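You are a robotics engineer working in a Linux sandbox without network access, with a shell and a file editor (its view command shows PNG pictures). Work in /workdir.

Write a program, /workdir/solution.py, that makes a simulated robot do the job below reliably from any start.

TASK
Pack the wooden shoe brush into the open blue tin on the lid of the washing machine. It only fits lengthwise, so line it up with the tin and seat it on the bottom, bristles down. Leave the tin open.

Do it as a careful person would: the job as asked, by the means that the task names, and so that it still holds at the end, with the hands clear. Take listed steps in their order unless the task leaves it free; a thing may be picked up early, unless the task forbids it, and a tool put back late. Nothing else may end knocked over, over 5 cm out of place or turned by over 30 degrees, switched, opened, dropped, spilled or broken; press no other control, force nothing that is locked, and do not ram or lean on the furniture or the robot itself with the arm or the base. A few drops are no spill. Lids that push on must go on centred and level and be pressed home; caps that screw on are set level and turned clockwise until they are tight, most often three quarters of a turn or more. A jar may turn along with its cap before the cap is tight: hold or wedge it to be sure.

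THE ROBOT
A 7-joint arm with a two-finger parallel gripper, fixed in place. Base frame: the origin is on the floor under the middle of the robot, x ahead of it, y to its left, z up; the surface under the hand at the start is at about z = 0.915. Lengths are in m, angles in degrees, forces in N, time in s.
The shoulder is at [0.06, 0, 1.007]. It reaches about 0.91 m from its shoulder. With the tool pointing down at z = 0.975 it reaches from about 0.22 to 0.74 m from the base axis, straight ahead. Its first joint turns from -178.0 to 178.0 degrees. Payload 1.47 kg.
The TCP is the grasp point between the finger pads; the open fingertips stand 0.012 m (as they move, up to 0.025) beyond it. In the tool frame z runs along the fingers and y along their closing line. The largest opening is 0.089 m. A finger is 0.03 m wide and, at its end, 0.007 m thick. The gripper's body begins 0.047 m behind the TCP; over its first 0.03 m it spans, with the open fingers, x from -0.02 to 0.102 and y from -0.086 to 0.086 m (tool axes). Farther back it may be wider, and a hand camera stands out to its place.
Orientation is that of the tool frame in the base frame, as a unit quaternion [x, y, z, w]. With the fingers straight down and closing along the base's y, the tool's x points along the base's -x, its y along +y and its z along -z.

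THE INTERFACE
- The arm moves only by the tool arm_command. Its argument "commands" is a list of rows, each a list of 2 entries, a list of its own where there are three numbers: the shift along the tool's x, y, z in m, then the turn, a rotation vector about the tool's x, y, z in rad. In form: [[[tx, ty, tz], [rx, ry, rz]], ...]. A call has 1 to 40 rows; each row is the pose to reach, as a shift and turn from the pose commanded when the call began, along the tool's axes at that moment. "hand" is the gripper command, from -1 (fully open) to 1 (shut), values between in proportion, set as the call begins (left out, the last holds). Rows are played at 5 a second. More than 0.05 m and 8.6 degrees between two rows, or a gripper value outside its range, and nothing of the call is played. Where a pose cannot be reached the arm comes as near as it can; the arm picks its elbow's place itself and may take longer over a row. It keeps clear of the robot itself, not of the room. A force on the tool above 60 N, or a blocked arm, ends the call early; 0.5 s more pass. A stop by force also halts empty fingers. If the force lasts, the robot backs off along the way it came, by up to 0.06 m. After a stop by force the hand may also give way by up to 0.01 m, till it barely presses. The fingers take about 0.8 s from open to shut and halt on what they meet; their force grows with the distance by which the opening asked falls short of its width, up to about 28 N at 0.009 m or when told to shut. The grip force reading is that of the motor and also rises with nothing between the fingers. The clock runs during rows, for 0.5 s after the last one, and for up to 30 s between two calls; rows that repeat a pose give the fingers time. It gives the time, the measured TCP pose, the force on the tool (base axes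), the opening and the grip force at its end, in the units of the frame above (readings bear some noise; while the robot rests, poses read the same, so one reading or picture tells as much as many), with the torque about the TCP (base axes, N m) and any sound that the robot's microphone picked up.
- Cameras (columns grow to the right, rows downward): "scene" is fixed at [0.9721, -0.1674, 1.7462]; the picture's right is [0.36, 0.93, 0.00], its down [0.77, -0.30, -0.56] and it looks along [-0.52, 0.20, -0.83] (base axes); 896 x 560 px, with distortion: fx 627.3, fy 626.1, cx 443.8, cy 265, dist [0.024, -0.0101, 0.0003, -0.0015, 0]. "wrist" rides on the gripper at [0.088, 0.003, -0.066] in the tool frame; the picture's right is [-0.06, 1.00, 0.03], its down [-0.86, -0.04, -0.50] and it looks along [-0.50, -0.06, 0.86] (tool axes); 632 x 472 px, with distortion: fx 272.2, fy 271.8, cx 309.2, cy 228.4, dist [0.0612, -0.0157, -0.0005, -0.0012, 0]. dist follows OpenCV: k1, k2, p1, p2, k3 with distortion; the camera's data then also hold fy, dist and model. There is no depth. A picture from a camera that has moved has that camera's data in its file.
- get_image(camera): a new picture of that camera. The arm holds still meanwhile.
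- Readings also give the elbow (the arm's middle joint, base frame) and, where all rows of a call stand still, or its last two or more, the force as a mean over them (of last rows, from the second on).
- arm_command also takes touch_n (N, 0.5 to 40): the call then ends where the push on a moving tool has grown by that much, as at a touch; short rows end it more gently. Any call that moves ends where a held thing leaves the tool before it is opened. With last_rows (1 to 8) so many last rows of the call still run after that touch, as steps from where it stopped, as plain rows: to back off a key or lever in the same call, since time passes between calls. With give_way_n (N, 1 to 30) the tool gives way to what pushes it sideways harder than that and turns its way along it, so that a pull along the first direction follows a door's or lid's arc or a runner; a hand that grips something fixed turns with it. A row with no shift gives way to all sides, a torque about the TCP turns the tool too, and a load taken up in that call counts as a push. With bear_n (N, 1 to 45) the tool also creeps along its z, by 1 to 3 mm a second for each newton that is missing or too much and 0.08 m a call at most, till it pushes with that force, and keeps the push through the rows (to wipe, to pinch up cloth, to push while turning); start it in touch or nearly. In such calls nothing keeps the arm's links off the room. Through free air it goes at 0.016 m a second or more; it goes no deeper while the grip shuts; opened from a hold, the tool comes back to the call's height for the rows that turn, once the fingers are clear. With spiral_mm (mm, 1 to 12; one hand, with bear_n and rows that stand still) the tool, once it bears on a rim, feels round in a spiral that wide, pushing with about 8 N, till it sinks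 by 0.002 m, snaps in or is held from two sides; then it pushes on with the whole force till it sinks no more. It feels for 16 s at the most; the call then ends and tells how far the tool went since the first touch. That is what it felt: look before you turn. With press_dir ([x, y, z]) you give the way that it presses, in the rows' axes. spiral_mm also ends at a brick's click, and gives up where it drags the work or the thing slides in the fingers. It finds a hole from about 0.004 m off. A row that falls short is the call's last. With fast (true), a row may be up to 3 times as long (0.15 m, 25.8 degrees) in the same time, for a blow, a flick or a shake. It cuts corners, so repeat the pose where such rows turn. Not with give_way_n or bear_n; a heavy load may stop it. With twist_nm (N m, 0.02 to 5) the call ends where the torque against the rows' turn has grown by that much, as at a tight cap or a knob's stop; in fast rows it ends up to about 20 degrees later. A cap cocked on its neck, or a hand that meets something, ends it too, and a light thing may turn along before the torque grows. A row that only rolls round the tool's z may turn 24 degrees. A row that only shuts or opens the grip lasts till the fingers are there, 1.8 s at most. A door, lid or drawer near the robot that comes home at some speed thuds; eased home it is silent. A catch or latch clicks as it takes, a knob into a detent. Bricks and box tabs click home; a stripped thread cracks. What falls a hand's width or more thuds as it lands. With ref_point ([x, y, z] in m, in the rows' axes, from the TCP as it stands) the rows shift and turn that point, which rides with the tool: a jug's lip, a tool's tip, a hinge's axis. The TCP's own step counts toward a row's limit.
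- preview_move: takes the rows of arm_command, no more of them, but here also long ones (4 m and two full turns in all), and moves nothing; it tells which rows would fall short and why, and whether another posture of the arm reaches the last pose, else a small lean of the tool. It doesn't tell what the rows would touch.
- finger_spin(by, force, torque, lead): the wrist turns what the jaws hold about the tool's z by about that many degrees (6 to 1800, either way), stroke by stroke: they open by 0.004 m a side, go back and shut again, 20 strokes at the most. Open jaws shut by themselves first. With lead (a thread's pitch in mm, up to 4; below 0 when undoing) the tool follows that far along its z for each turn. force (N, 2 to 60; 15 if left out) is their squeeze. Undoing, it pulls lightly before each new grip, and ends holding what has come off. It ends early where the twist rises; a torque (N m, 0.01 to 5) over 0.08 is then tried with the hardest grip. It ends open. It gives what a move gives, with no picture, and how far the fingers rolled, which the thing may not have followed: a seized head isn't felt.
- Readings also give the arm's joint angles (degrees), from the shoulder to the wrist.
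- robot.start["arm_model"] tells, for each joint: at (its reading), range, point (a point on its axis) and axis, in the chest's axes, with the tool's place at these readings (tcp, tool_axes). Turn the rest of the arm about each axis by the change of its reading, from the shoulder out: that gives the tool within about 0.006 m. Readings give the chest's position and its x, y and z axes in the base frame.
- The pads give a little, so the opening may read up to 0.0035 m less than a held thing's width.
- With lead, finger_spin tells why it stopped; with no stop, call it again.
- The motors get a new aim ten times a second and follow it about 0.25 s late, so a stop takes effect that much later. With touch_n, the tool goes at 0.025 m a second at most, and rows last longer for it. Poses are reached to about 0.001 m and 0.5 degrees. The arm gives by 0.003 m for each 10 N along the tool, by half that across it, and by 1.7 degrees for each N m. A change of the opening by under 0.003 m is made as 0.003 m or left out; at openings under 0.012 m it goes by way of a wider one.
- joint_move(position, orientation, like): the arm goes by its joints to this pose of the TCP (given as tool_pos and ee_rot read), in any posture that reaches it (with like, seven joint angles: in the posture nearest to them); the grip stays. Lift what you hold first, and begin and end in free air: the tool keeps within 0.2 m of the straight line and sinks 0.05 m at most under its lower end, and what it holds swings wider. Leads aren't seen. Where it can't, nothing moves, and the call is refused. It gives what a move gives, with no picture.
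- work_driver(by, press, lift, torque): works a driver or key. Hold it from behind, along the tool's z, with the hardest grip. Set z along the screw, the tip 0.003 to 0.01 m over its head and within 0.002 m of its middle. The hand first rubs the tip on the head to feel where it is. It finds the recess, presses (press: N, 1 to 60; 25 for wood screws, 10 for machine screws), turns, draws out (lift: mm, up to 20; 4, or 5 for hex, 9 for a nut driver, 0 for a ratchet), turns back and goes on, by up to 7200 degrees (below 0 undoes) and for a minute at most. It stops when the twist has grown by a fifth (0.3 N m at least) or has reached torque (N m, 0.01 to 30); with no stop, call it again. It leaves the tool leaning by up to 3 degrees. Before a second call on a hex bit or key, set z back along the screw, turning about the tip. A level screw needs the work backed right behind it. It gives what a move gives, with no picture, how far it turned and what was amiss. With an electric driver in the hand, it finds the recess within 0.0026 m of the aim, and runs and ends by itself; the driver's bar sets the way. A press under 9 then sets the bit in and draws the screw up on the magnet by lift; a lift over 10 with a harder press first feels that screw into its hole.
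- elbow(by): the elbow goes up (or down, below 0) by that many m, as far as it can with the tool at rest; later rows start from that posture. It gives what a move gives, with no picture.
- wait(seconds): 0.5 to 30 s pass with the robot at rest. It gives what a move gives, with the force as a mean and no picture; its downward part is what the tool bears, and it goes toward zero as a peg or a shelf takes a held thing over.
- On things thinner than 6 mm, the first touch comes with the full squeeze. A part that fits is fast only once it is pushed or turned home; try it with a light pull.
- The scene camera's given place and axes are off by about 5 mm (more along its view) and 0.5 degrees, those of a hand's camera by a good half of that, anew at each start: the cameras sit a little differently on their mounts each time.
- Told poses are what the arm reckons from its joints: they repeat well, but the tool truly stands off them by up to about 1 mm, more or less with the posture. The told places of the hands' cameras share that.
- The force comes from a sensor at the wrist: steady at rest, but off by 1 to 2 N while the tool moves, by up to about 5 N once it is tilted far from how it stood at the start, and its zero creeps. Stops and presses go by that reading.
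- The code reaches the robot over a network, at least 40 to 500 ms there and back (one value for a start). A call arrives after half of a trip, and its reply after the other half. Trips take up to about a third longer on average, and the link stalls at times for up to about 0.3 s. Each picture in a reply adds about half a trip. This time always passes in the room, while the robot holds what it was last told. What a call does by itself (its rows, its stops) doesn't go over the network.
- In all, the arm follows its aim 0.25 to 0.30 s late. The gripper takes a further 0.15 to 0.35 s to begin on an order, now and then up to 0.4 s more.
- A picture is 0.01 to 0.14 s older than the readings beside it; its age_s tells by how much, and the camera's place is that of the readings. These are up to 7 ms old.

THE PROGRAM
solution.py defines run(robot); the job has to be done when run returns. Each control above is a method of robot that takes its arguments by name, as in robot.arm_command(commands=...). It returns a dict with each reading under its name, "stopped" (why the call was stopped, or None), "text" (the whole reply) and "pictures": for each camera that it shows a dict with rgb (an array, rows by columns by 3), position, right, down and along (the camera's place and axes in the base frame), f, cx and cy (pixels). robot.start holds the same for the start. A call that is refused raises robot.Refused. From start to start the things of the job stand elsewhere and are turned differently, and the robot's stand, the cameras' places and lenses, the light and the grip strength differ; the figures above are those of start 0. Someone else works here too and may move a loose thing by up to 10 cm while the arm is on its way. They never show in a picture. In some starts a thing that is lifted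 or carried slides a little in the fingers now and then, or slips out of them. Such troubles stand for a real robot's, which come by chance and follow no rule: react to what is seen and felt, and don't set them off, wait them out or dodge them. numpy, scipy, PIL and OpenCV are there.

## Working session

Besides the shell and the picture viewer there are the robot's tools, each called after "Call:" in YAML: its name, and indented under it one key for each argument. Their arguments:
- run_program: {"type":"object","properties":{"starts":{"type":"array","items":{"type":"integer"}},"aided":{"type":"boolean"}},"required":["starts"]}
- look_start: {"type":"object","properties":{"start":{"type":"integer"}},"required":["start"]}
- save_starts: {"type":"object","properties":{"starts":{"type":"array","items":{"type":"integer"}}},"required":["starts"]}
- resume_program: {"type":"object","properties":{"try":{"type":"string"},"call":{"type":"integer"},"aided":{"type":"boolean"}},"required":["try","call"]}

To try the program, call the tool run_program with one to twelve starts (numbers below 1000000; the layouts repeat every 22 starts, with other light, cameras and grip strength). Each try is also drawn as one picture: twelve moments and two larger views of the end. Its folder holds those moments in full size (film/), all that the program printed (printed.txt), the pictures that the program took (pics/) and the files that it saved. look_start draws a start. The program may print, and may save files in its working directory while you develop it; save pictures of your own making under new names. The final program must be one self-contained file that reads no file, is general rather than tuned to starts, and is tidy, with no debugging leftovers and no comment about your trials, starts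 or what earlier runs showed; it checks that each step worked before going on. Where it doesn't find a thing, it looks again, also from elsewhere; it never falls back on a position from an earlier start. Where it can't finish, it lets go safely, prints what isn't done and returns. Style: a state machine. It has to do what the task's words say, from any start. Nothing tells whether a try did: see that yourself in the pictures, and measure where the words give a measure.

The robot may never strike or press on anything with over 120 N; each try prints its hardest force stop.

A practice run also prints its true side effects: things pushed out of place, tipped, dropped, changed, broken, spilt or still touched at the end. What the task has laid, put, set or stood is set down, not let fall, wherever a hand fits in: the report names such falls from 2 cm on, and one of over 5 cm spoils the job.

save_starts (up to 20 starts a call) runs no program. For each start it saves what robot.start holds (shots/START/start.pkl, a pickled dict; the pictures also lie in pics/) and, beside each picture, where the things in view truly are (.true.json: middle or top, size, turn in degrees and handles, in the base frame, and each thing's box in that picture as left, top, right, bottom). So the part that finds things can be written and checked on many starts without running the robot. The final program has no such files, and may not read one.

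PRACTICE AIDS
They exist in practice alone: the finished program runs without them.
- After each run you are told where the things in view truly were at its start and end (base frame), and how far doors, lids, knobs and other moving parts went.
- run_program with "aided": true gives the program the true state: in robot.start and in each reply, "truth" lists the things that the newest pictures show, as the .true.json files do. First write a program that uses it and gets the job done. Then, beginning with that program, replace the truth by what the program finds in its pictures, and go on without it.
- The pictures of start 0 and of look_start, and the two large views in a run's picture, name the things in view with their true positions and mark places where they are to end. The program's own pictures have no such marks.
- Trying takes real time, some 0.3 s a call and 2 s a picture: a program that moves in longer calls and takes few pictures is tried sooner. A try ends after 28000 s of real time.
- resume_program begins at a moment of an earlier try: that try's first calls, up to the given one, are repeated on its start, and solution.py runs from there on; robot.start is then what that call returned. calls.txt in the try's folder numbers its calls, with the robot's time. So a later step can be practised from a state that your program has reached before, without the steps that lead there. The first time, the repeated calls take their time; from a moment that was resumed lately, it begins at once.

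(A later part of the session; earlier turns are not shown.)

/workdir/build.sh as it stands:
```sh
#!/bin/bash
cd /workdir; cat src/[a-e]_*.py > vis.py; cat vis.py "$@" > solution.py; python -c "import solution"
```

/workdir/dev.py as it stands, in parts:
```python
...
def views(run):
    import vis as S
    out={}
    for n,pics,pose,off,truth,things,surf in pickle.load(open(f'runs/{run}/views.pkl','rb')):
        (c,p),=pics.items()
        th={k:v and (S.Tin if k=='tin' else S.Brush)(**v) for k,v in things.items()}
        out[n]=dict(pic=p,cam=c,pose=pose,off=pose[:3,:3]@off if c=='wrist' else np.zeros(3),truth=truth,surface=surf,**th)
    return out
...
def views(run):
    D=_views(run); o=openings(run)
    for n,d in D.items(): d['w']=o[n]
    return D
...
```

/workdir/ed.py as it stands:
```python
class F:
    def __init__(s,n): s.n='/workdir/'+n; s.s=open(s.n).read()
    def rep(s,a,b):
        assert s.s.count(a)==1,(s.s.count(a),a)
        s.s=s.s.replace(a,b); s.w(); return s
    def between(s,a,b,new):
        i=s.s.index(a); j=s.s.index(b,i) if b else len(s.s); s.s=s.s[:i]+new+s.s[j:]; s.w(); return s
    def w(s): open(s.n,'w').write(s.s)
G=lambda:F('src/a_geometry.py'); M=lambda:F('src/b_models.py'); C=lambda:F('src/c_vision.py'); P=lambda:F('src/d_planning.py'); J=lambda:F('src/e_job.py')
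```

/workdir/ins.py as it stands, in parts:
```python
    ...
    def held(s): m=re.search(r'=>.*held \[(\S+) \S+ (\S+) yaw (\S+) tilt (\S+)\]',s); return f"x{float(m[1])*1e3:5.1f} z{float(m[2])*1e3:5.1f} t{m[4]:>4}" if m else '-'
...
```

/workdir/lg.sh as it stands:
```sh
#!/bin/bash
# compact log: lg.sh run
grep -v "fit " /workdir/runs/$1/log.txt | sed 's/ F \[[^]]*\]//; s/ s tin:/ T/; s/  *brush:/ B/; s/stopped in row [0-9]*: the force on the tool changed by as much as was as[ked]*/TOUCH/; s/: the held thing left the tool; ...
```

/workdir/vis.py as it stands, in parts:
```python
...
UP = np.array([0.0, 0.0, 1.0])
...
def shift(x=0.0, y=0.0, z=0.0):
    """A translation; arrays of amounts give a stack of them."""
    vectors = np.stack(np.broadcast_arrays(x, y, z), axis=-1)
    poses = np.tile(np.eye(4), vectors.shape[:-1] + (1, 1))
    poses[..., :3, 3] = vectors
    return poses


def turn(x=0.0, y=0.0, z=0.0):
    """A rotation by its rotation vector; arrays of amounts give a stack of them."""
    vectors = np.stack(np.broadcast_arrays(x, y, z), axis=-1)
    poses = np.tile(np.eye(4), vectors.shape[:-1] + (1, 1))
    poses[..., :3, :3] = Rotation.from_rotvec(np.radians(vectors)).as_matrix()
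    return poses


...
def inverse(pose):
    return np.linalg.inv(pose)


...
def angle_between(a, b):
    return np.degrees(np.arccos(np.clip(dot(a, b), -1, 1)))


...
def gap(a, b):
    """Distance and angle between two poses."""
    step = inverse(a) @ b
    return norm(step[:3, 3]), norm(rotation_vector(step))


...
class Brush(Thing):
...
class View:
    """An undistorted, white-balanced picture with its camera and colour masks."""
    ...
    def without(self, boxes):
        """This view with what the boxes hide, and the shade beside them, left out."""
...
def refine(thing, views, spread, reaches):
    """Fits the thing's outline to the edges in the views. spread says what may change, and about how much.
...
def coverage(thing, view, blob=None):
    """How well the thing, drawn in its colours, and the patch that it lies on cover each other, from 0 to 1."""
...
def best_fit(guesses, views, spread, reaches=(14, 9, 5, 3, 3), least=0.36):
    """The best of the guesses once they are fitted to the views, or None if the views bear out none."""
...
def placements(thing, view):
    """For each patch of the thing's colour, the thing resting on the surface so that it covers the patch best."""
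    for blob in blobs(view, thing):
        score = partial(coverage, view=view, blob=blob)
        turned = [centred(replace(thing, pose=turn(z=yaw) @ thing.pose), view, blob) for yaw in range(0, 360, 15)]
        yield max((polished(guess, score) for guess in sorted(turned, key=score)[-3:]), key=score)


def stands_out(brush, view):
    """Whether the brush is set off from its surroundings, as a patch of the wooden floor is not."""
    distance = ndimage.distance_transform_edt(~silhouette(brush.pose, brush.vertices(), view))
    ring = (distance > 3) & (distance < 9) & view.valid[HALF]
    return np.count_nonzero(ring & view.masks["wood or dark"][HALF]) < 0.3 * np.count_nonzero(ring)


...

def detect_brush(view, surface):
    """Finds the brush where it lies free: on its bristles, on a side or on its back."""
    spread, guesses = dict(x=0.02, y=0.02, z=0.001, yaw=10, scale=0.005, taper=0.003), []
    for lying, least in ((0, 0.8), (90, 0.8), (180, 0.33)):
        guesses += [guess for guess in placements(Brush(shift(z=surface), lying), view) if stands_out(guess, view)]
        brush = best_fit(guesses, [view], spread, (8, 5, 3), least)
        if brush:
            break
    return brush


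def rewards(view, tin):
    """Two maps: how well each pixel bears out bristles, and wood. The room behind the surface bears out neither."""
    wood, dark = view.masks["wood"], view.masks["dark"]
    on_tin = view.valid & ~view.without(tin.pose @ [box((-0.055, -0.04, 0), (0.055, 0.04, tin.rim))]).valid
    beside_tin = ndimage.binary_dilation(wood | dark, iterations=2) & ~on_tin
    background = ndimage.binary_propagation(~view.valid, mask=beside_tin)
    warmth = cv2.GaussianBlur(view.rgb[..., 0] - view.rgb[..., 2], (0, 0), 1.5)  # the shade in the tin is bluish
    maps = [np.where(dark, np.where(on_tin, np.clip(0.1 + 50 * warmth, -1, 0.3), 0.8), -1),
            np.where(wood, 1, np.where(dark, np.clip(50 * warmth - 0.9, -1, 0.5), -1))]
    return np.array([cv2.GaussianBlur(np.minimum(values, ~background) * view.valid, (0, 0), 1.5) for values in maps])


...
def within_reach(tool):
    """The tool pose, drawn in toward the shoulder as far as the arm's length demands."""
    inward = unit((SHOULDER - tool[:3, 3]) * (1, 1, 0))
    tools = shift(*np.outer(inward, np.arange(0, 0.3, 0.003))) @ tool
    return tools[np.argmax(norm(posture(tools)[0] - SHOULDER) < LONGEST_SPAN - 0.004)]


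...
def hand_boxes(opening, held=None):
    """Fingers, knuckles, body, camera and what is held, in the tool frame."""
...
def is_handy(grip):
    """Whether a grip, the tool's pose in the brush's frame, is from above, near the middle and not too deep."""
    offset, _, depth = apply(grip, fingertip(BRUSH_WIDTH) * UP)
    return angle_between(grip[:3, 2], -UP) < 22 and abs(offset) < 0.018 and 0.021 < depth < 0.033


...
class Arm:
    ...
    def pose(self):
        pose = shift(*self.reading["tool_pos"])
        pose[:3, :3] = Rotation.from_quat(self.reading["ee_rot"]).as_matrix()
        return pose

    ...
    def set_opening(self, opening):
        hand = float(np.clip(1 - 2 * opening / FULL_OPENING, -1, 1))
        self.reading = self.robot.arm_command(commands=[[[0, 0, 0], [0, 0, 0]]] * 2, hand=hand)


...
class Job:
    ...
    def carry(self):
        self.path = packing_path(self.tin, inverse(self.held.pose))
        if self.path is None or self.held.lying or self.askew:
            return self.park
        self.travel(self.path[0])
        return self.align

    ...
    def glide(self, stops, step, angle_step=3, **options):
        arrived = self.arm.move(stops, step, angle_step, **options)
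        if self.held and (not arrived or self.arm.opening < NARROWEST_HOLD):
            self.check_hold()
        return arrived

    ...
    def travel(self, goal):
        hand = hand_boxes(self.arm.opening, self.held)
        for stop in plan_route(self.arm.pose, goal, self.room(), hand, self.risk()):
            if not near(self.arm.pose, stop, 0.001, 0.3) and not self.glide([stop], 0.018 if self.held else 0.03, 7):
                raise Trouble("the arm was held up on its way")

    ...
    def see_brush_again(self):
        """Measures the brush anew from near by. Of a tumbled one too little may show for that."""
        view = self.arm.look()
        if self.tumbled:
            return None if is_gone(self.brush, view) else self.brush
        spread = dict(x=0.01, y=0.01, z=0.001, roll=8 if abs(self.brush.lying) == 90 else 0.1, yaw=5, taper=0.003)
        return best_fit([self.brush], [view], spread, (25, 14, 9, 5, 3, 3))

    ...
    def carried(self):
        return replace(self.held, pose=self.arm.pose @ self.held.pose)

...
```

```bash
cd /workdir && ./lg.sh 026_start143 j | cut -c1-120 | head -24
```

```text
find_tin
3 t479 7r  [0.4320 -0.2551 1.1358 y-34.2 t29.8] w 0.0884 j [85 42 -138 124 41 63 -30]  
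5 t482 5r  [0.4248 -0.1286 1.1338 y-19.5 t30.1] w 0.0884 j [101 56 -145 132 45 72 -36]  
find_brush
7 t485 6r  [0.5978 -0.1172 1.1342 y-11.9 t29.7] w 0.0884 j [82 32 -113 107 43 60 -28]  
approach
9 t489 7r  [0.4398 0.0016 1.1930 y-0.2 t30.4] w 0.0884 j [103 61 -147 121 53 90 -42]  
10 t494 0r  [0.4394 -0.0005 1.1932 y-0.3 t29.8] w 0.0884 j [0 -39 0 125 0 64 0]  
11 t498 7r  [0.5957 -0.0684 1.0839 y-4.2 t15.1] w 0.0884 j [-2 0 -6 102 2 63 -5]  
12 t500 4r  [0.6585 -0.1222 1.0314 y-8.4 t0.2] w 0.0884 j [-6 29 -8 68 4 84 -5]  
13 t502 2r {hand: -1.0} [0.6587 -0.1222 1.0307 y-8.4 t0.1] w 0.0884 j [-6 29 -8 68 4 84 -5]  
grasp
15 t506 15r {touch_n: 4} [0.6564 -0.1211 0.9726 y-8.4 t0.2] w 0.0884 j [-6 28 -8 79 4 74 -6]  
17 t510 2r {hand: 1.0} [0.6564 -0.1212 0.9727 y-8.4 t0.2] w 0.0419 j [-6 28 -8 79 4 74 -6]  
lift
18 t512 5r  [0.6563 -0.1216 1.0072 y-8.4 t0.1] w 0.0419 j [-6 28 -8 74 4 79 -5]  
carry
20 t515 6r  [0.6314 -0.2039 1.0536 y-1.8 t3.6] w 0.0187 j [-16 31 -8 61 7 90 -21] stopped in row 6 SLIP  
21 t516 2r {hand: 1.0} [0.6314 -0.2040 1.0537 y-1.8 t3.3] w 0.0 j [-16 30 -8 61 7 90 -21]  
EXC Slipped()
recover
22 t517 1r {touch_n: 8} [0.6314 -0.2040 1.0537 y-1.8 t3.3] w 0.0 j [-16 30 -8 61 7 90 -21]  
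find_tin
23 t520 8r  [0.4351 -0.2483 1.1343 y-33.3 t29.9] w 0.0 j [-18 -28 -12 127 -9 51 7]  
```

```bash
cd /workdir && awk '/STATE find_brush/{n++} n>=2 && n<=5' runs/026_start143/log.txt | grep -v " pic \|Tin\|hand': -1\|=> \|Fingert" | sed 's/ F \[[^]]*\]//; s/ j \[[^]]*\]//; s/, .scale.*//' | tr -d "'" | cut -c1-120 | head -90
```

```text
STATE find_brush
   28 t528 6r  [0.5762 -0.1816 1.1338 yaw -19.2 tilt 30.1] w 0.0887  
     fit Brush [0.6617 -0.1154 0.9229 yaw -179.6 tilt 0.0] sup 0.47 cov 0.72 {lying: 0.0
     fit Brush [0.6245 -0.2356 0.9230 yaw 84.2 tilt 0.0] sup 0.09 cov 0.36 {lying: 0.0
     fit Brush [0.6617 -0.1154 0.9229 yaw -179.6 tilt 0.0] sup 0.47 cov 0.72 {lying: 0.0
     fit Brush [0.6245 -0.2356 0.9230 yaw 84.2 tilt 0.0] sup 0.09 cov 0.36 {lying: 0.0
     fit Brush [0.6623 -0.1146 0.9230 yaw -179.5 tilt 0.0] sup 0.60 cov 0.92 {lying: 90.0
     fit Brush [0.6163 -0.2512 0.9230 yaw 96.7 tilt 0.0] sup 0.11 cov 0.36 {lying: 90.0
     fit Brush [0.6617 -0.1154 0.9229 yaw -179.6 tilt 0.0] sup 0.47 cov 0.72 {lying: 0.0
     fit Brush [0.6245 -0.2356 0.9230 yaw 84.2 tilt 0.0] sup 0.09 cov 0.36 {lying: 0.0
     fit Brush [0.6623 -0.1146 0.9230 yaw -179.5 tilt 0.0] sup 0.60 cov 0.92 {lying: 90.0
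     fit Brush [0.6163 -0.2512 0.9230 yaw 96.7 tilt 0.0] sup 0.11 cov 0.36 {lying: 90.0
     fit Brush [0.6631 -0.1137 0.9234 yaw 0.0 tilt 0.0] sup 0.64 cov 0.36 {lying: 180.0
     fit Brush [0.5935 -0.2184 0.9230 yaw -177.8 tilt 0.0] sup 0.15 cov 0.19 {lying: 180.0
     fit Brush [0.4234 -0.2188 0.9230 yaw -100.3 tilt 0.0] sup 0.32 cov 0.59 {lying: 180.0
     fit Brush [0.8097 -0.4343 0.9230 yaw 144.5 tilt 0.0] sup 0.02 cov 0.31 {lying: 180.0
STATE find_brush
   30 t532 3r  [0.6027 -0.1032 1.1326 yaw -11.0 tilt 29.9] w 0.0887  
     fit Brush [0.6619 -0.1159 0.9229 yaw 0.3 tilt 0.0] sup 0.44 cov 0.70 {lying: 0.0
     fit Brush [0.6421 -0.2084 0.9230 yaw -135.2 tilt 0.0] sup 0.13 cov 0.38 {lying: 0.0
     fit Brush [0.6619 -0.1159 0.9229 yaw 0.3 tilt 0.0] sup 0.44 cov 0.70 {lying: 0.0
     fit Brush [0.6421 -0.2084 0.9230 yaw -135.2 tilt 0.0] sup 0.13 cov 0.38 {lying: 0.0
     fit Brush [0.6621 -0.1149 0.9231 yaw -179.8 tilt 0.0] sup 0.99 cov 0.92 {lying: 90.0
     fit Brush [0.5940 -0.2298 0.9230 yaw 5.9 tilt 0.0] sup 0.10 cov 0.35 {lying: 90.0
STATE approach
   32 t535 5r  [0.6623 -0.1156 1.0333 yaw 0.2 tilt 0.2] w 0.0887  
     fit Brush [0.6612 -0.1142 0.9228 yaw -179.7 tilt 0.4] sup 0.99 cov 0.93 {lying: 90.0
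STATE grasp
   35 t542 16r {touch_n: 4} [0.6613 -0.1143 0.9709 yaw 0.5 tilt 0.3] w 0.0887  
     fit Brush [0.6608 -0.1142 0.9233 yaw -179.7 tilt 0.4] sup 0.93 cov 0.94 {lying: 90.0
   37 t545 2r {hand: 1.0} [0.6612 -0.1145 0.9712 yaw 0.5 tilt 0.2] w 0.04  
STATE lift
   38 t547 5r  [0.6615 -0.1147 1.0068 yaw 0.5 tilt 0.3] w 0.0292 stopped in row 5: the held thing left the tool; the com
   39 t548 2r {hand: 1.0} [0.6615 -0.1147 1.0068 yaw 0.5 tilt 0.3] w 0.0  
  EXC Slipped()
STATE recover
   40 t552 10r {touch_n: 8} [0.6611 -0.1145 1.0526 yaw 0.5 tilt 0.3] w 0.0  
STATE find_tin
   41 t554 5r  [0.5604 -0.1752 1.1034 yaw -16.0 tilt 15.1] w 0.0  
   42 t556 5r  [0.4346 -0.2481 1.1323 yaw -33.5 tilt 29.9] w 0.0  
   45 t562 5r  [0.4283 -0.1215 1.1329 yaw -18.1 tilt 30.1] w 0.0887  
STATE find_brush
   47 t565 6r  [0.6029 -0.1046 1.1331 yaw -10.9 tilt 29.9] w 0.0887  
     fit Brush [0.6656 -0.1176 0.9230 yaw 6.6 tilt 0.0] sup 0.50 cov 0.82 {lying: 0.0
     fit Brush [0.6400 -0.2064 0.9231 yaw -141.2 tilt 0.0] sup 0.13 cov 0.35 {lying: 0.0
     fit Brush [0.6656 -0.1176 0.9230 yaw 6.6 tilt 0.0] sup 0.50 cov 0.82 {lying: 0.0
     fit Brush [0.6400 -0.2064 0.9231 yaw -141.2 tilt 0.0] sup 0.13 cov 0.35 {lying: 0.0
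     fit Brush [0.6660 -0.1165 0.9232 yaw -173.4 tilt 0.0] sup 0.53 cov 0.84 {lying: 90.0
     fit Brush [0.5946 -0.2432 0.9231 yaw 29.3 tilt 0.0] sup 0.09 cov 0.31 {lying: 90.0
     fit Brush [0.6656 -0.1176 0.9230 yaw 6.6 tilt 0.0] sup 0.50 cov 0.82 {lying: 0.0
     fit Brush [0.6400 -0.2064 0.9231 yaw -141.2 tilt 0.0] sup 0.13 cov 0.35 {lying: 0.0
     fit Brush [0.6660 -0.1165 0.9232 yaw -173.4 tilt 0.0] sup 0.53 cov 0.84 {lying: 90.0
     fit Brush [0.5946 -0.2432 0.9231 yaw 29.3 tilt 0.0] sup 0.09 cov 0.31 {lying: 90.0
     fit Brush [0.6644 -0.1171 0.9232 yaw 6.6 tilt 0.0] sup 0.48 cov 0.28 {lying: 180.0
     fit Brush [0.6110 -0.2275 0.9231 yaw -47.0 tilt 0.0] sup 0.10 cov 0.12 {lying: 180.0
     fit Brush [0.7036 0.1677 0.9231 yaw -0.1 tilt 0.0] sup 0.02 cov 0.09 {lying: 180.0
     fit Brush [0.8535 -0.4287 0.9231 yaw -53.0 tilt 0.0] sup 0.00 cov 0.15 {lying: 180.0
STATE approach
   49 t570 5r  [0.6654 -0.1163 1.0309 yaw 6.8 tilt 0.5] w 0.0887  
     fit Brush [0.6657 -0.1225 0.9235 yaw -172.9 tilt 7.7] sup 0.74 cov 0.84 {lying: 90.0
STATE approach
   52 t573 2r  [0.6637 -0.1080 1.0312 yaw 6.8 tilt 7.7] w 0.0887  
     fit Brush [0.6658 -0.1272 0.9246 yaw -172.9 tilt 22.0] sup 0.69 cov 0.74 {lying: 90.0
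STATE approach
   55 t577 3r  [0.6609 -0.0875 1.0252 yaw 7.1 tilt 22.1] w 0.0887  
     fit Brush [0.6633 -0.1384 0.9296 yaw -172.9 tilt 59.0] sup 0.70 cov 0.53 {lying: 90.0
STATE approach
   58 t584 6r  [0.6648 -0.1514 1.0226 yaw 7.0 tilt 18.9] w 0.0887  
     fit Brush [0.6640 -0.1082 0.9236 yaw -178.6 tilt 31.0] sup 0.29 cov 0.58 {lying: 180.0
STATE find_brush
   61 t589 7r  [0.6021 -0.1106 1.1326 yaw -10.9 tilt 30.0] w 0.0887  
     fit Brush [0.6662 -0.1182 0.9230 yaw 6.6 tilt 0.0] sup 0.50 cov 0.81 {lying: 0.0
     fit Brush [0.6413 -0.2075 0.9231 yaw -131.0 tilt 0.0] sup 0.15 cov 0.37 {lying: 0.0
     fit Brush [0.6662 -0.1182 0.9230 yaw 6.6 tilt 0.0] sup 0.50 cov 0.81 {lying: 0.0
     fit Brush [0.6413 -0.2075 0.9231 yaw -131.0 tilt 0.0] sup 0.15 cov 0.37 {lying: 0.0
     fit Brush [0.6668 -0.1218 0.9232 yaw -173.6 tilt 0.0] sup 0.53 cov 0.83 {lying: 90.0
     fit Brush [0.6258 -0.2278 0.9231 yaw 48.7 tilt 0.0] sup 0.09 cov 0.30 {lying: 90.0
     fit Brush [0.6662 -0.1182 0.9230 yaw 6.6 tilt 0.0] sup 0.50 cov 0.81 {lying: 0.0
     fit Brush [0.6413 -0.2075 0.9231 yaw -131.0 tilt 0.0] sup 0.15 cov 0.37 {lying: 0.0
     fit Brush [0.6668 -0.1218 0.9232 yaw -173.6 tilt 0.0] sup 0.53 cov 0.83 {lying: 90.0
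     fit Brush [0.6258 -0.2278 0.9231 yaw 48.7 tilt 0.0] sup 0.09 cov 0.30 {lying: 90.0
     fit Brush [0.6652 -0.1174 0.9233 yaw 6.5 tilt 0.0] sup 0.51 cov 0.29 {lying: 180.0
     fit Brush [0.6093 -0.2215 0.9231 yaw -96.7 tilt 0.0] sup 0.04 cov 0.15 {lying: 180.0
     fit Brush [0.6714 0.1680 0.9231 yaw -2.0 tilt 0.0] sup 0.00 cov 0.09 {lying: 180.0
     fit Brush [0.4311 -0.1893 0.9231 yaw -50.0 tilt 0.0] sup 0.00 cov 0.49 {lying: 180.0
STATE approach
   63 t594 5r  [0.6670 -0.1208 1.0330 yaw 6.4 tilt 0.0] w 0.0887  
     fit Brush [0.6659 -0.1211 0.9234 yaw -172.8 tilt 3.1] sup 0.69 cov 0.87 {lying: 90.0
STATE grasp
   66 t600 16r {touch_n: 4} [0.6659 -0.1179 0.9716 yaw 6.9 tilt 3.0] w 0.0887  
```

View /workdir/runs/026_start143/film.png

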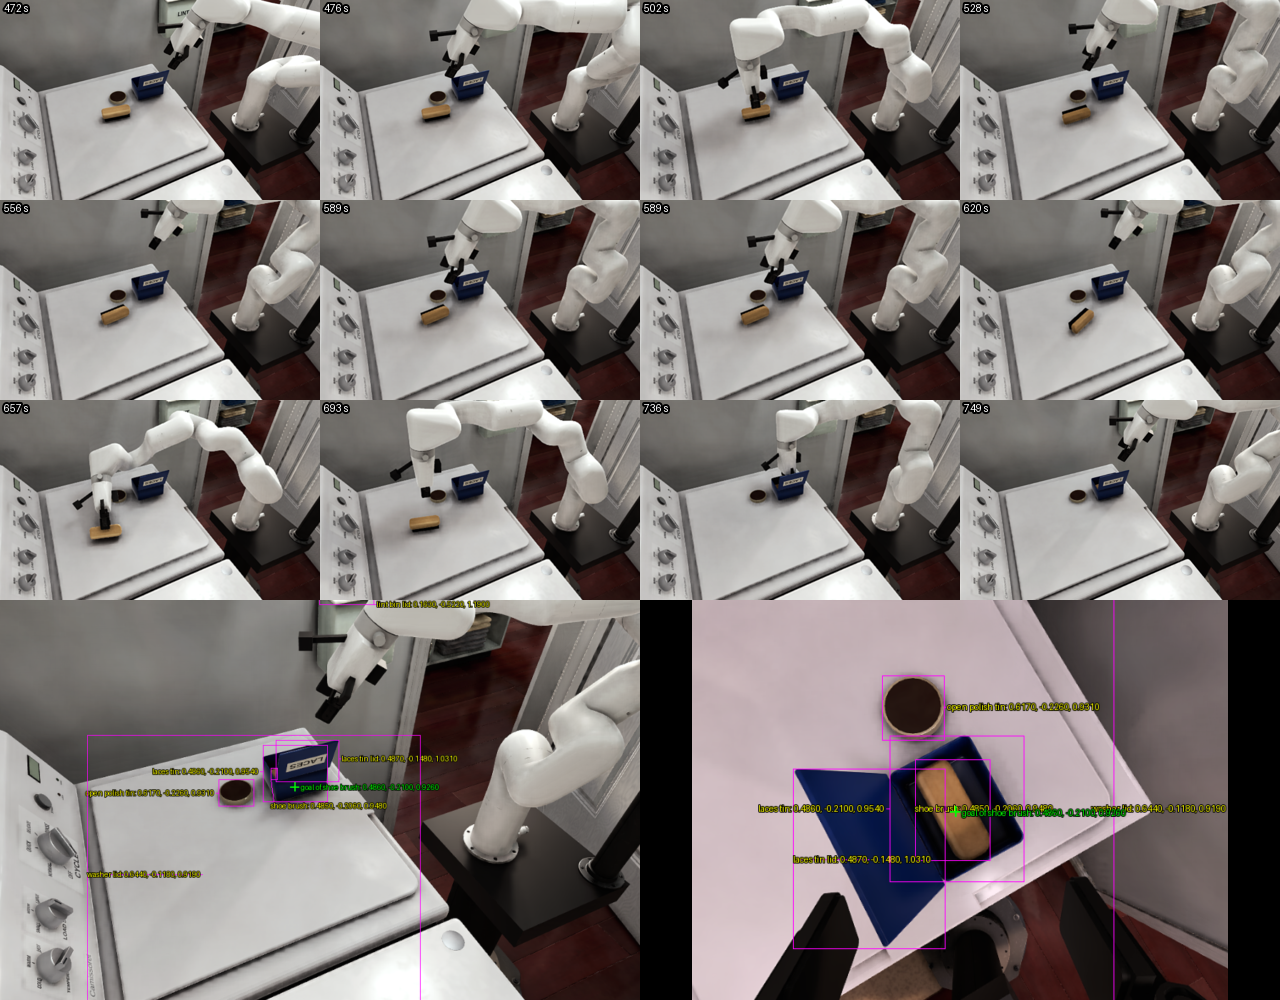

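```bash
cd /workdir && cat dev.py | head -40; cat > /tmp/q.py <<'EOF'
from vis import *
import pickle
V={v[0]:v for v in pickle.load(open('runs/026_start143/views.pkl','rb'))}
ims=[]
for n in (29,31,48,51,54,62):
    v=V[n]; ims.append(np.asarray(v[1]['wrist']['rgb'])[60:400,150:480])
cv2.imwrite('m.png',np.vstack([np.hstack(ims[:3]),np.hstack(ims[3:])])[...,::-1])
EOF
PYTHONPATH=.:$PYTHONPATH python /tmp/q.py
```

```text
import pickle,json,numpy as np,cv2
def shot(i):
    s=pickle.load(open(f'shots/{i}/start.pkl','rb')); t=[]
    for j in (i,i%22,i%22+22):
        for c in ('scene','wrist'):
            try: t+=json.load(open(f'shots/{j}/pics/000_{c}.true.json'))['things']
            except Exception: pass
    return s,t
def get(t,n):
    r=[x for x in t if x['name']==n]
    if not r: return None
    r=r[0]
    z=r['foot_top_z'][0] if 'foot_top_z' in r else r['top'][2]-.002
    return np.array([*r.get('centre',r.get('top'))[:2],z]),r['yaw']
def draw(S,view,things,k=1):
    im=(np.clip(view.rgb*.8,0,1)**.7*255).astype(np.uint8)[...,::-1].copy()
    im=cv2.resize(im,None,fx=k,fy=k,interpolation=cv2.INTER_CUBIC)
    for th in things:
        w,p,n=S.outline(th,view); o=S.edge_offsets(view,th.colour,p,n,3)
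        for q,e in zip(p,o):
            cv2.circle(im,tuple(np.round(((q+.5)*k-.5)*8).astype(int)),8,(0,255,0) if abs(e)<1 else (0,255,255) if np.isfinite(e) else (0,0,255),-1,cv2.LINE_AA,3)
    return im
def mont(ims,n,f='m.png'):
    h,w=ims[0].shape[:2]; ims=[cv2.resize(i,(w,h)) for i in ims]
    while len(ims)%n: ims.append(ims[0]*0)
    cv2.imwrite(f,np.vstack([np.hstack(ims[r:r+n]) for r in range(0,len(ims),n)]))
def joint(S,items,shape,iters=5,reaches=(14,9,5,3,3)):
    """items: [thing,views,spread]; shape: dict name->sigma"""
    names=list(shape); sc=np.array(list(shape.values())); d=np.zeros(len(names))
    for it in range(iters):
        H=np.eye(len(names)); g=d.copy(); outs=[]
        for th0,views,spread in items:
            base=S.adjusted(th0,zip(names,d*sc)); th,su=S.refine(base,views,spread,reaches); outs.append((th,su))
            if su<.4: continue
            M=[]
            for v in views:
                w,p,n=S.outline(th,v); o=S.edge_offsets(v,th.colour,p,n,4); k=np.isfinite(o); M.append((v,w[k],(p+o[:,None]*n)[k],n[k]))
            def res(t):
                V=S.apply(t.pose,np.vstack(t.parts())); return np.concatenate([((v.project(w@V)-e)*n).sum(1) for v,w,e,n in M])
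            r=res(th); W=.5/np.sqrt(1+(r/1.)**2)
```

View /workdir/m.png

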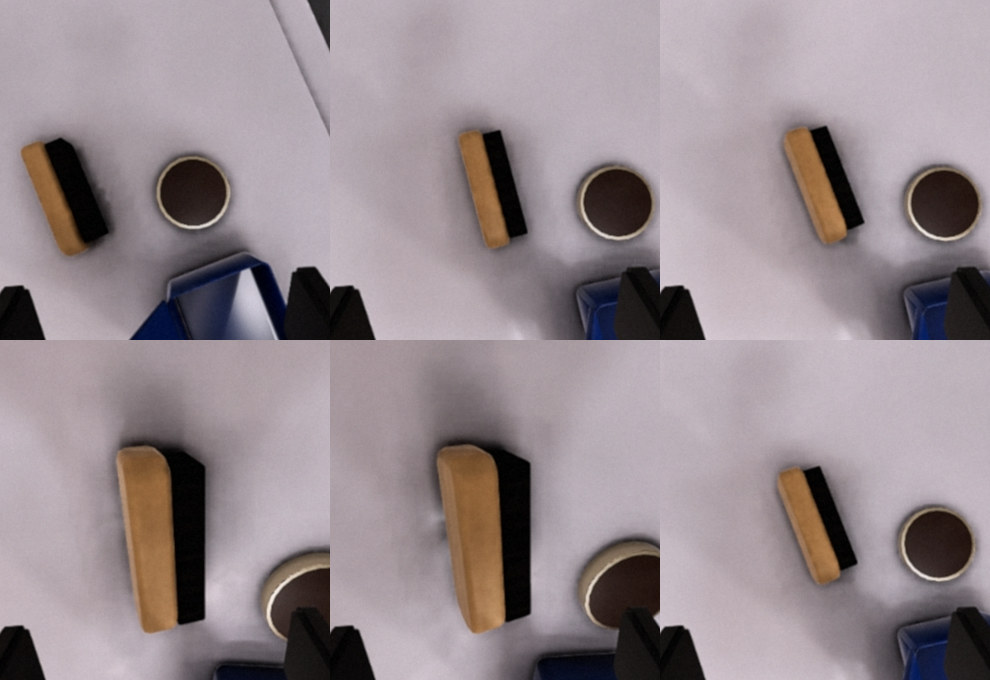

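```bash
cd /workdir && cat > /tmp/e.py <<'EOF'
from ed import *
C().between('def detect_brush','def rewards','''def detect_brush(view, surface):
    """Finds the brush where it lies free: on its bristles, on a side (flat or sagging onto them) or on its back."""
    spread, guesses = dict(x=0.02, y=0.02, z=0.001, yaw=10, scale=0.005, taper=0.003), []
    for lying, sag, least in ((0, 0, 0.8), (90, 0, 0.8), (90, 13, 0.8), (180, 0, 0.33)):
        resting = Brush(shift(z=surface) @ turn(x=-sag), lying)
        guesses += [guess for guess in placements(resting, view) if stands_out(guess, view)]
        brush = best_fit(guesses, [view], spread, (8, 5, 3), least)
        if brush:
            break
    return brush


''')
J().rep('''roll=8 if abs(self.brush.lying) == 90 else 0.1, yaw=5''','''yaw=5''')
EOF
PYTHONPATH=.:$PYTHONPATH python /tmp/e.py && ./build.sh hook.py && cat > t13.py <<'EOF'
# re-run detect_brush on the lookouts of logged runs; compare with what the run then took
from vis import *
import pickle,glob,sys,re
from multiprocessing import Pool
def one(r):
    V=pickle.load(open(r+'/views.pkl','rb')); st={}; cur=None; out=[]
    for l in open(r+'/log.txt'):
        if l.startswith('STATE'): cur=l.split()[1]
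        m=re.match(r'\s+(\d+) pic wrist',l)
        if m: st[int(m.group(1))]=cur
    for i,v in enumerate(V[:-1]):
        nx=V[i+1]
        if st.get(v[0])=='find_brush' and st.get(nx[0])=='approach' and nx[5]['brush']['lying']:
            mk=lambda v:View(v[1]['wrist'],v[2][:3,:3]@v[3]).without(v[2]@hand_boxes(.089)[:6])
            view=mk(v); b=detect_brush(view,v[6]); o=f"{r[5:]} {v[0]} was {nx[5]['brush']['lying']}"
            if b:
                _,s=refine(b,[view],dict(x=.001),(3,)); o+=f' now {b.lying} t{angle_between(b.pose[:3,2],UP):.0f} s{s:.2f} c{coverage(b,view):.2f}'
                v2=mk(nx); b2,s=refine(b,[v2],dict(x=0.01, y=0.01, z=0.001, yaw=5, taper=0.003),(25, 14, 9, 5, 3, 3)); o+=f' near s{s:.2f} c{coverage(b2,v2):.2f} d{gap(b.pose,b2.pose)[0]*1000:.1f}'
            out.append(o)
    return out
with Pool(2) as p:
    for o in p.map(one,sorted(r[:-10] for r in glob.glob('runs/02*/views.pkl')+glob.glob('runs/01*/views.pkl'))):
        for l in o: print(l)
EOF
python t13.py 2>&1 | tail -50
```

```text
014_start10 154 was 90 now 90 t0 s0.99 c0.83 near s0.90 c0.88 d2.4
014_start10 171 was 90 now 90 t0 s0.99 c0.84 near s0.88 c0.88 d2.4
014_start10 188 was 90 now 90 t0 s0.99 c0.83 near s0.88 c0.88 d2.1
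014_start10 205 was 90 now 90 t0 s0.99 c0.83 near s0.86 c0.88 d2.3
014_start10 222 was 90 now 90 t0 s1.00 c0.83 near s0.85 c0.88 d2.1
014_start10 239 was 90 now 90 t0 s1.00 c0.83 near s0.87 c0.88 d2.0
014_start10 256 was 90 now 90 t0 s0.99 c0.83 near s0.86 c0.88 d2.7
014_start10 273 was 90 now 90 t0 s1.00 c0.85 near s0.86 c0.88 d2.3
014_start10 290 was 90 now 90 t0 s1.00 c0.83 near s0.85 c0.88 d2.0
014_start10 307 was 90 now 90 t0 s1.00 c0.84 near s0.89 c0.88 d2.1
014_start10 324 was 90 now 90 t0 s1.00 c0.84 near s0.88 c0.88 d2.0
014_start10 341 was 90 now 90 t0 s0.99 c0.84 near s0.88 c0.88 d2.1
014_start10 358 was 90 now 90 t0 s0.99 c0.85 near s0.86 c0.88 d2.5
014_start10 375 was 90 now 90 t0 s1.00 c0.83 near s0.90 c0.88 d2.0
014_start10 392 was 90 now 90 t0 s0.99 c0.82 near s0.87 c0.88 d2.1
014_start10 409 was 90 now 90 t0 s1.00 c0.83 near s0.90 c0.88 d2.1
014_start10 426 was 90 now 90 t0 s1.00 c0.83 near s0.88 c0.88 d2.0
014_start10 443 was 90 now 90 t0 s1.00 c0.83 near s0.88 c0.88 d2.4
014_start10 460 was 90 now 90 t0 s1.00 c0.83 near s0.90 c0.88 d2.4
014_start10 477 was 90 now 90 t0 s1.00 c0.84 near s0.89 c0.88 d2.1
014_start10 494 was 90 now 90 t0 s1.00 c0.83 near s0.85 c0.88 d2.4
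014_start10 511 was 90 now 90 t0 s1.00 c0.82 near s0.86 c0.88 d2.3
014_start10 528 was 90 now 90 t0 s1.00 c0.84 near s0.86 c0.88 d2.3
014_start10 545 was 90 now 90 t0 s1.00 c0.84 near s0.83 c0.88 d2.5
014_start10 562 was 90 now 90 t0 s1.00 c0.83 near s0.87 c0.88 d2.2
015_start10 46 was 90 now 90 t0 s0.97 c0.89 near s0.92 c0.90 d0.7
016_start10 62 was 90 now 90 t0 s0.97 c0.87 near s0.93 c0.89 d1.5
020_start113 56 was 90 now 90 t13 s0.95 c0.93 near s0.93 c0.95 d1.3
020_start113 76 was 90 now 90 t0 s1.00 c0.84 near s0.99 c0.89 d2.5
020_start113 94 was 90 now 90 t13 s0.99 c0.91 near s0.58 c0.90 d1.2
021_start12 36 was 90 now 90 t13 s1.00 c0.96 near s0.52 c0.91 d1.1
021_start12 54 was 180 now 180 t0 s0.49 c0.89 near s0.47 c0.88 d3.6
021_start12 72 was 90 now 90 t0 s1.00 c0.93 near s0.95 c0.92 d1.0
021_start2 150 was 90 now 90 t0 s0.98 c0.92 near s0.96 c0.94 d1.8
021_start4 34 was 90 now 90 t0 s0.96 c0.85 near s0.68 c0.94 d1.9
021_start4 52 was 180 now 180 t0 s0.77 c0.87 near s0.48 c0.87 d1.1
021_start4 70 was 90 now 90 t0 s0.85 c0.92 near s0.80 c0.92 d1.1
024_start143 47 was 90 now 90 t13 s0.99 c0.96 near s0.52 c0.91 d1.1
024_start143 66 was 180 now 180 t0 s0.76 c0.86 near s0.77 c0.92 d0.9
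024_start143 82 was 180 now 180 t0 s0.74 c0.86 near s0.76 c0.92 d2.0
024_start143 101 was 90 now 90 t0 s1.00 c0.93 near s0.98 c0.92 d0.9
024_start143 121 was 180 now 180 t0 s0.87 c0.89 near s0.72 c0.91 d1.9
024_start143 139 was 90 now 90 t0 s0.99 c0.92 near s0.90 c0.94 d1.1
024_start143 156 was 90 now 90 t0 s0.99 c0.92 near s0.94 c0.93 d1.0
024_start143 177 was 90 now 90 t13 s0.99 c0.93 near s0.94 c0.92 d1.2
024_start143 197 was 90 now 90 t0 s1.00 c0.88 near s0.93 c0.93 d2.0
026_start143 31 was 90 now 90 t0 s0.99 c0.92 near s0.99 c0.93 d1.2
026_start143 48 was 90 now 90 t13 s1.00 c0.92 near s0.96 c0.94 d1.0
026_start143 62 was 90 now 90 t13 s1.00 c0.92 near s0.80 c0.94 d1.3
026_start143 81 was 90 now 90 t0 s0.99 c0.92 near s0.95 c0.92 d1.6
```

```bash
cd /workdir && cat > /tmp/e.py <<'EOF'
from ed import *
J().rep('''        return best_fit([self.brush], [view], spread, (25, 14, 9, 5, 3, 3))''','''        return best_fit([self.brush], [view], spread, (25, 14, 9, 5, 3, 3), 0.25 if self.brush.lying else 0.36)''')
EOF
PYTHONPATH=.:$PYTHONPATH python /tmp/e.py; cat exp2.py e2a.py; python - <<'EOF'
import json
t=json.load(open('/workdir/shots/2/pics/000_scene.true.json'))['things']
print([x for x in t if 'polish' in x['name']])
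EOF
```

```text
def _tb(j,name='shoe brush'):
    for cam in (None,'scene'):
        r=j.arm.reading if cam is None else j.robot.get_image(camera=cam)
        t=[t for t in r['truth'] if t['name']==name and 'centre' in t]
        if t: return t[0]
def _rel(j,p,yaw):
    q=apply(inverse(j.tin.pose),np.array(p))*1e3
    return f"({q[0]:.0f},{q[1]:.0f},{q[2]:.0f}) y{(yaw-heading(j.tin.pose[:3,0])+90)%180-90:.0f}"
def setup(j):
    rng=np.random.default_rng(int(abs(j.robot.start['tool_pos'][0])*1e5)+SEED)
    left=[DROPS]; insert=j.insert
    def drop():
        if not left[0]: return insert()
        left[0]-=1
        d=offset(rng)
        if d[2,3]<0:
            P=line(j.path,.004,3); j.glide([j.path[0]],.003); j.glide([p for p in P if p[2,3]>j.path[0][2,3]+d[2,3]] or [j.path[0]],.008)
        else: j.glide([within_reach(j.tin.pose@d@inverse(j.tin.pose)@j.arm.pose)],.018,7)
        j.brush,j.held=j.carried(),None
        j.arm.set_opening(.052); j.arm.set_opening(0)
        j.glide([within_reach(shift(z=.03)@j.arm.pose)],.02); j.robot.get_image(camera='wrist'); j.arm.set_opening(0)
        t=_tb(j); j.trail.append(f"\nDROP#{j.robot.n} {np.round(d[:3,3]*1e3)} -> "+(f"{_rel(j,t['centre'],t['yaw'])} t{t['tilt']}" if t else '?'))
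        return j.recover
    drop.__name__='insert'; j.insert=drop
    j.MOST_VISITS=VISITS
SEED=0; DROPS=4; VISITS=8
def offset(rng): return shift(z=-rng.uniform(0,.05))
[]
```

```bash
cd /workdir && cat > exp6.py <<'EOF'

def _tb(j,name='shoe brush'):
    for cam in ('wrist','scene'):
        r=j.robot.get_image(camera=cam)
        t=[t for t in r['truth'] if t['name']==name and 'centre' in t]
        if t: return t[0]
SEED=0; DROPS=5; VISITS=16
def setup(j):
    rng=np.random.default_rng(int(abs(j.robot.start['tool_pos'][0])*1e5)+SEED)
    left=[DROPS]; carry=j.carry
    def drop():
        if not left[0] or j.held.lying or not is_handy(inverse(j.held.pose)): return carry()
        left[0]-=1
        p=_tb(j,'open polish tin') or [t for v in _V for t in v[4] or [] if 'polish' in t['name']][-1]
        along,across=rng.uniform(-.05,.05),rng.uniform(-.035,.035)
        for flip in (0,180):
            g=shift(*p['centre'][:2],j.surface+.03)@turn(z=flip+rng.uniform(-50,50))@shift(along,across)@inverse(j.held.pose)
            if g[0,0]>0: break
        j.travel(within_reach(g))
        j.brush,j.held=j.carried(),None
        j.arm.set_opening(.06)
        j.glide([within_reach(shift(z=.04)@j.arm.pose)],.02); j.arm.set_opening(0)
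        t=_tb(j); j.trail.append(f"\nDROP#{j.robot.n} {along:.3f} {across:.3f} -> "+(f"z{t['centre'][2]-j.surface:.3f} t{t['tilt']}" if t else '?')+(f" {p.get('size')}" if left[0]==DROPS-1 else ''))
        return j.recover
    drop.__name__='carry'; j.carry=drop
    j.MOST_VISITS=VISITS
EOF
./build.sh hook.py exp6.py
```

```text
(no output)
```

Call:
run_program:
  starts: [11,6,9]
  aided: true

```text
start 11: the program ran to its end; ended at 228 s after 112 calls; force stops 0; side effects: none; picture: runs/027_start11/film.png
truly, at the start (base frame, m): shoe brush middle [0.741, 0.078, 0.944], turned -141.0 degrees; laces tin lid middle [0.487, -0.148, 1.031], turned to 110.0 degrees (shut 0.0, open 110.0); lint bin lid middle [0.163, -0.522, 1.19], turned to -0.0 degrees (shut 0.0, open 88.0); laces tin middle [0.485, -0.21, 0.954], turned -2.0 degrees; open polish tin middle [0.62, -0.218, 0.931], turned 0.0 degrees
truly, at the end (base frame, m): shoe brush middle [0.616, -0.217, 0.958], turned -170.0 degrees; laces tin top [0.485, -0.21, 0.926], turned -2.0 degrees; laces tin lid middle [0.487, -0.148, 1.031], turned to 110.0 degrees (shut 0.0, open 110.0); laces tin middle [0.485, -0.21, 0.954], turned -2.0 degrees; open polish tin middle [0.62, -0.218, 0.931], turned 0.0 degrees; lint bin lid middle [0.163, -0.522, 1.19], turned to -0.0 degrees (shut 0.0, open 88.0); washer lid middle [0.644, -0.118, 0.919], turned to -0.0 degrees (shut 0.0, open 100.0)
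truly, parts that move: laces tin lid turns from 0 (shut) to 110 (open) degrees: 110 at the start, 110 to 110 on the way, 110 at the end; lint bin lid turns from 0 (shut) to 88 (open) degrees: -0 at the start, -0 to -0 on the way, -0 at the end; washer lid turns from 0 (shut) to 100 (open) degrees: -0 at the start, -0 to -0 on the way, -0 at the end; washer load size knob turns from 0 (shut) to 120 (open) degrees: 60 at the start, 60 to 60 on the way, 60 at the end; washer cycle dial turns from 0 (shut) to 275 (open) degrees: 0 at the start, 0 to 0 on the way, 0 at the end; washer start button slides from 0 (shut) to 4 (open) mm: -0 at the start, -0 to -0 on the way, -0 at the end
Not done: the brush is not known to be seated in the tin, because the step 'find_brush' keeps failing.
T B A G L R T B A G L !Slipped R T B A G L R T B A G L 
DROP#81 0.011 0.001 -> z0.034 t0 R T B B B B B B B B B B B B t=228

start 6: the program ran to its end; ended at 177 s after 113 calls; force stops 0; side effects: none; picture: runs/027_start6/film.png
truly, at the start (base frame, m): shoe brush middle [0.723, 0.155, 0.954], turned -152.0 degrees; laces tin top [0.528, 0.054, 0.936], turned 92.0 degrees; laces tin lid middle [0.466, 0.052, 1.041], turned to 110.0 degrees (shut 0.0, open 110.0); laces tin middle [0.528, 0.054, 0.964], turned 92.0 degrees; washer lid middle [0.65, -0.043, 0.929], turned to -0.0 degrees (shut 0.0, open 100.0)
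truly, at the end (base frame, m): shoe brush middle [0.719, -0.034, 0.969], turned -158.0 degrees; laces tin top [0.528, 0.054, 0.936], turned 92.0 degrees; washer lid middle [0.65, -0.043, 0.929], turned to -0.0 degrees (shut 0.0, open 100.0); open polish tin middle [0.742, -0.017, 0.941], turned 1.0 degrees; laces tin lid middle [0.466, 0.052, 1.041], turned to 110.0 degrees (shut 0.0, open 110.0); laces tin middle [0.528, 0.054, 0.964], turned 92.0 degrees; washer cycle dial middle [0.956, -0.057, 1.014], turned to 0.0 degrees (shut 0.0, open 275.0); washer load size knob middle [0.96, 0.093, 1.031], turned to 60.0 degrees (shut 0.0, open 120.0); washer start button middle [0.971, -0.172, 1.024], slid to -0.0 (shut 0.0, open 0.004); washer temperature knob middle [0.958, 0.178, 1.031], turned to 0.0 degrees (shut 0.0, open 120.0)
truly, parts that move: laces tin lid turns from 0 (shut) to 110 (open) degrees: 110 at the start, 110 to 110 on the way, 110 at the end; washer lid turns from 0 (shut) to 100 (open) degrees: -0 at the start, -0 to -0 on the way, -0 at the end; washer temperature knob turns from 0 (shut) to 120 (open) degrees: 0 at the start, 0 to 0 on the way, 0 at the end; washer load size knob turns from 0 (shut) to 120 (open) degrees: 60 at the start, 60 to 60 on the way, 60 at the end; washer cycle dial turns from 0 (shut) to 275 (open) degrees: 0 at the start, 0 to 0 on the way, 0 at the end; washer start button slides from 0 (shut) to 4 (open) mm: -0 at the start, -0 to -0 on the way, -0 at the end
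Not done: the brush is not known to be seated in the tin, because the step 'approach' keeps failing.
T B A G L 
DROP#24 -0.029 -0.009 -> z0.038 t0 [0.072, 0.072, 0.014] R T B A A G B A A G B A A G B A A G B A A G B A A G B A A G B A t=177

start 9: the program ran to its end; ended at 639 s after 379 calls; force stops 0; side effects: tin was pushed out of place; picture: runs/027_start9/film.png
truly, at the start (base frame, m): shoe brush middle [0.515, -0.053, 0.951], turned 117.0 degrees; laces tin top [0.572, -0.228, 0.933], turned -44.0 degrees; lint bin lid middle [0.212, -0.521, 1.197], turned to -0.0 degrees (shut 0.0, open 88.0)
truly, at the end (base frame, m): shoe brush middle [0.723, -0.207, 0.965], turned 153.0 degrees; laces tin top [0.597, -0.339, 0.933], turned -77.0 degrees; laces tin lid middle [0.657, -0.325, 1.038], turned to 110.0 degrees (shut 0.0, open 110.0); open polish tin middle [0.718, -0.231, 0.938], turned -2.0 degrees; washer lid middle [0.708, -0.136, 0.925], turned to -0.0 degrees (shut 0.0, open 100.0); laces tin middle [0.597, -0.339, 0.961], turned -77.0 degrees
truly, parts that move: lint bin lid turns from 0 (shut) to 88 (open) degrees: -0 at the start, -0 to -0 on the way, -0 at the end; laces tin lid turns from 0 (shut) to 110 (open) degrees: 110 at the start, 110 to 110 on the way, 110 at the end; washer lid turns from 0 (shut) to 100 (open) degrees: -0 at the start, -0 to -0 on the way, -0 at the end
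Not done: the brush is not known to be seated in the tin, because the step 'approach' keeps failing.
T B A G L 
DROP#27 -0.045 -0.017 -> z0.030 t13 [0.072, 0.072, 0.014] R T T B S A G L !Slipped R T B S A G L S A G L S A G L S A G L S A G L S A G L S A G L S A G L S A G L S A G L !Slipped R T B S A G L C park B A G L !Slipped R T B A G L 
DROP#362 -0.004 -0.023 -> z0.036 t0 R T B A B t=639
```

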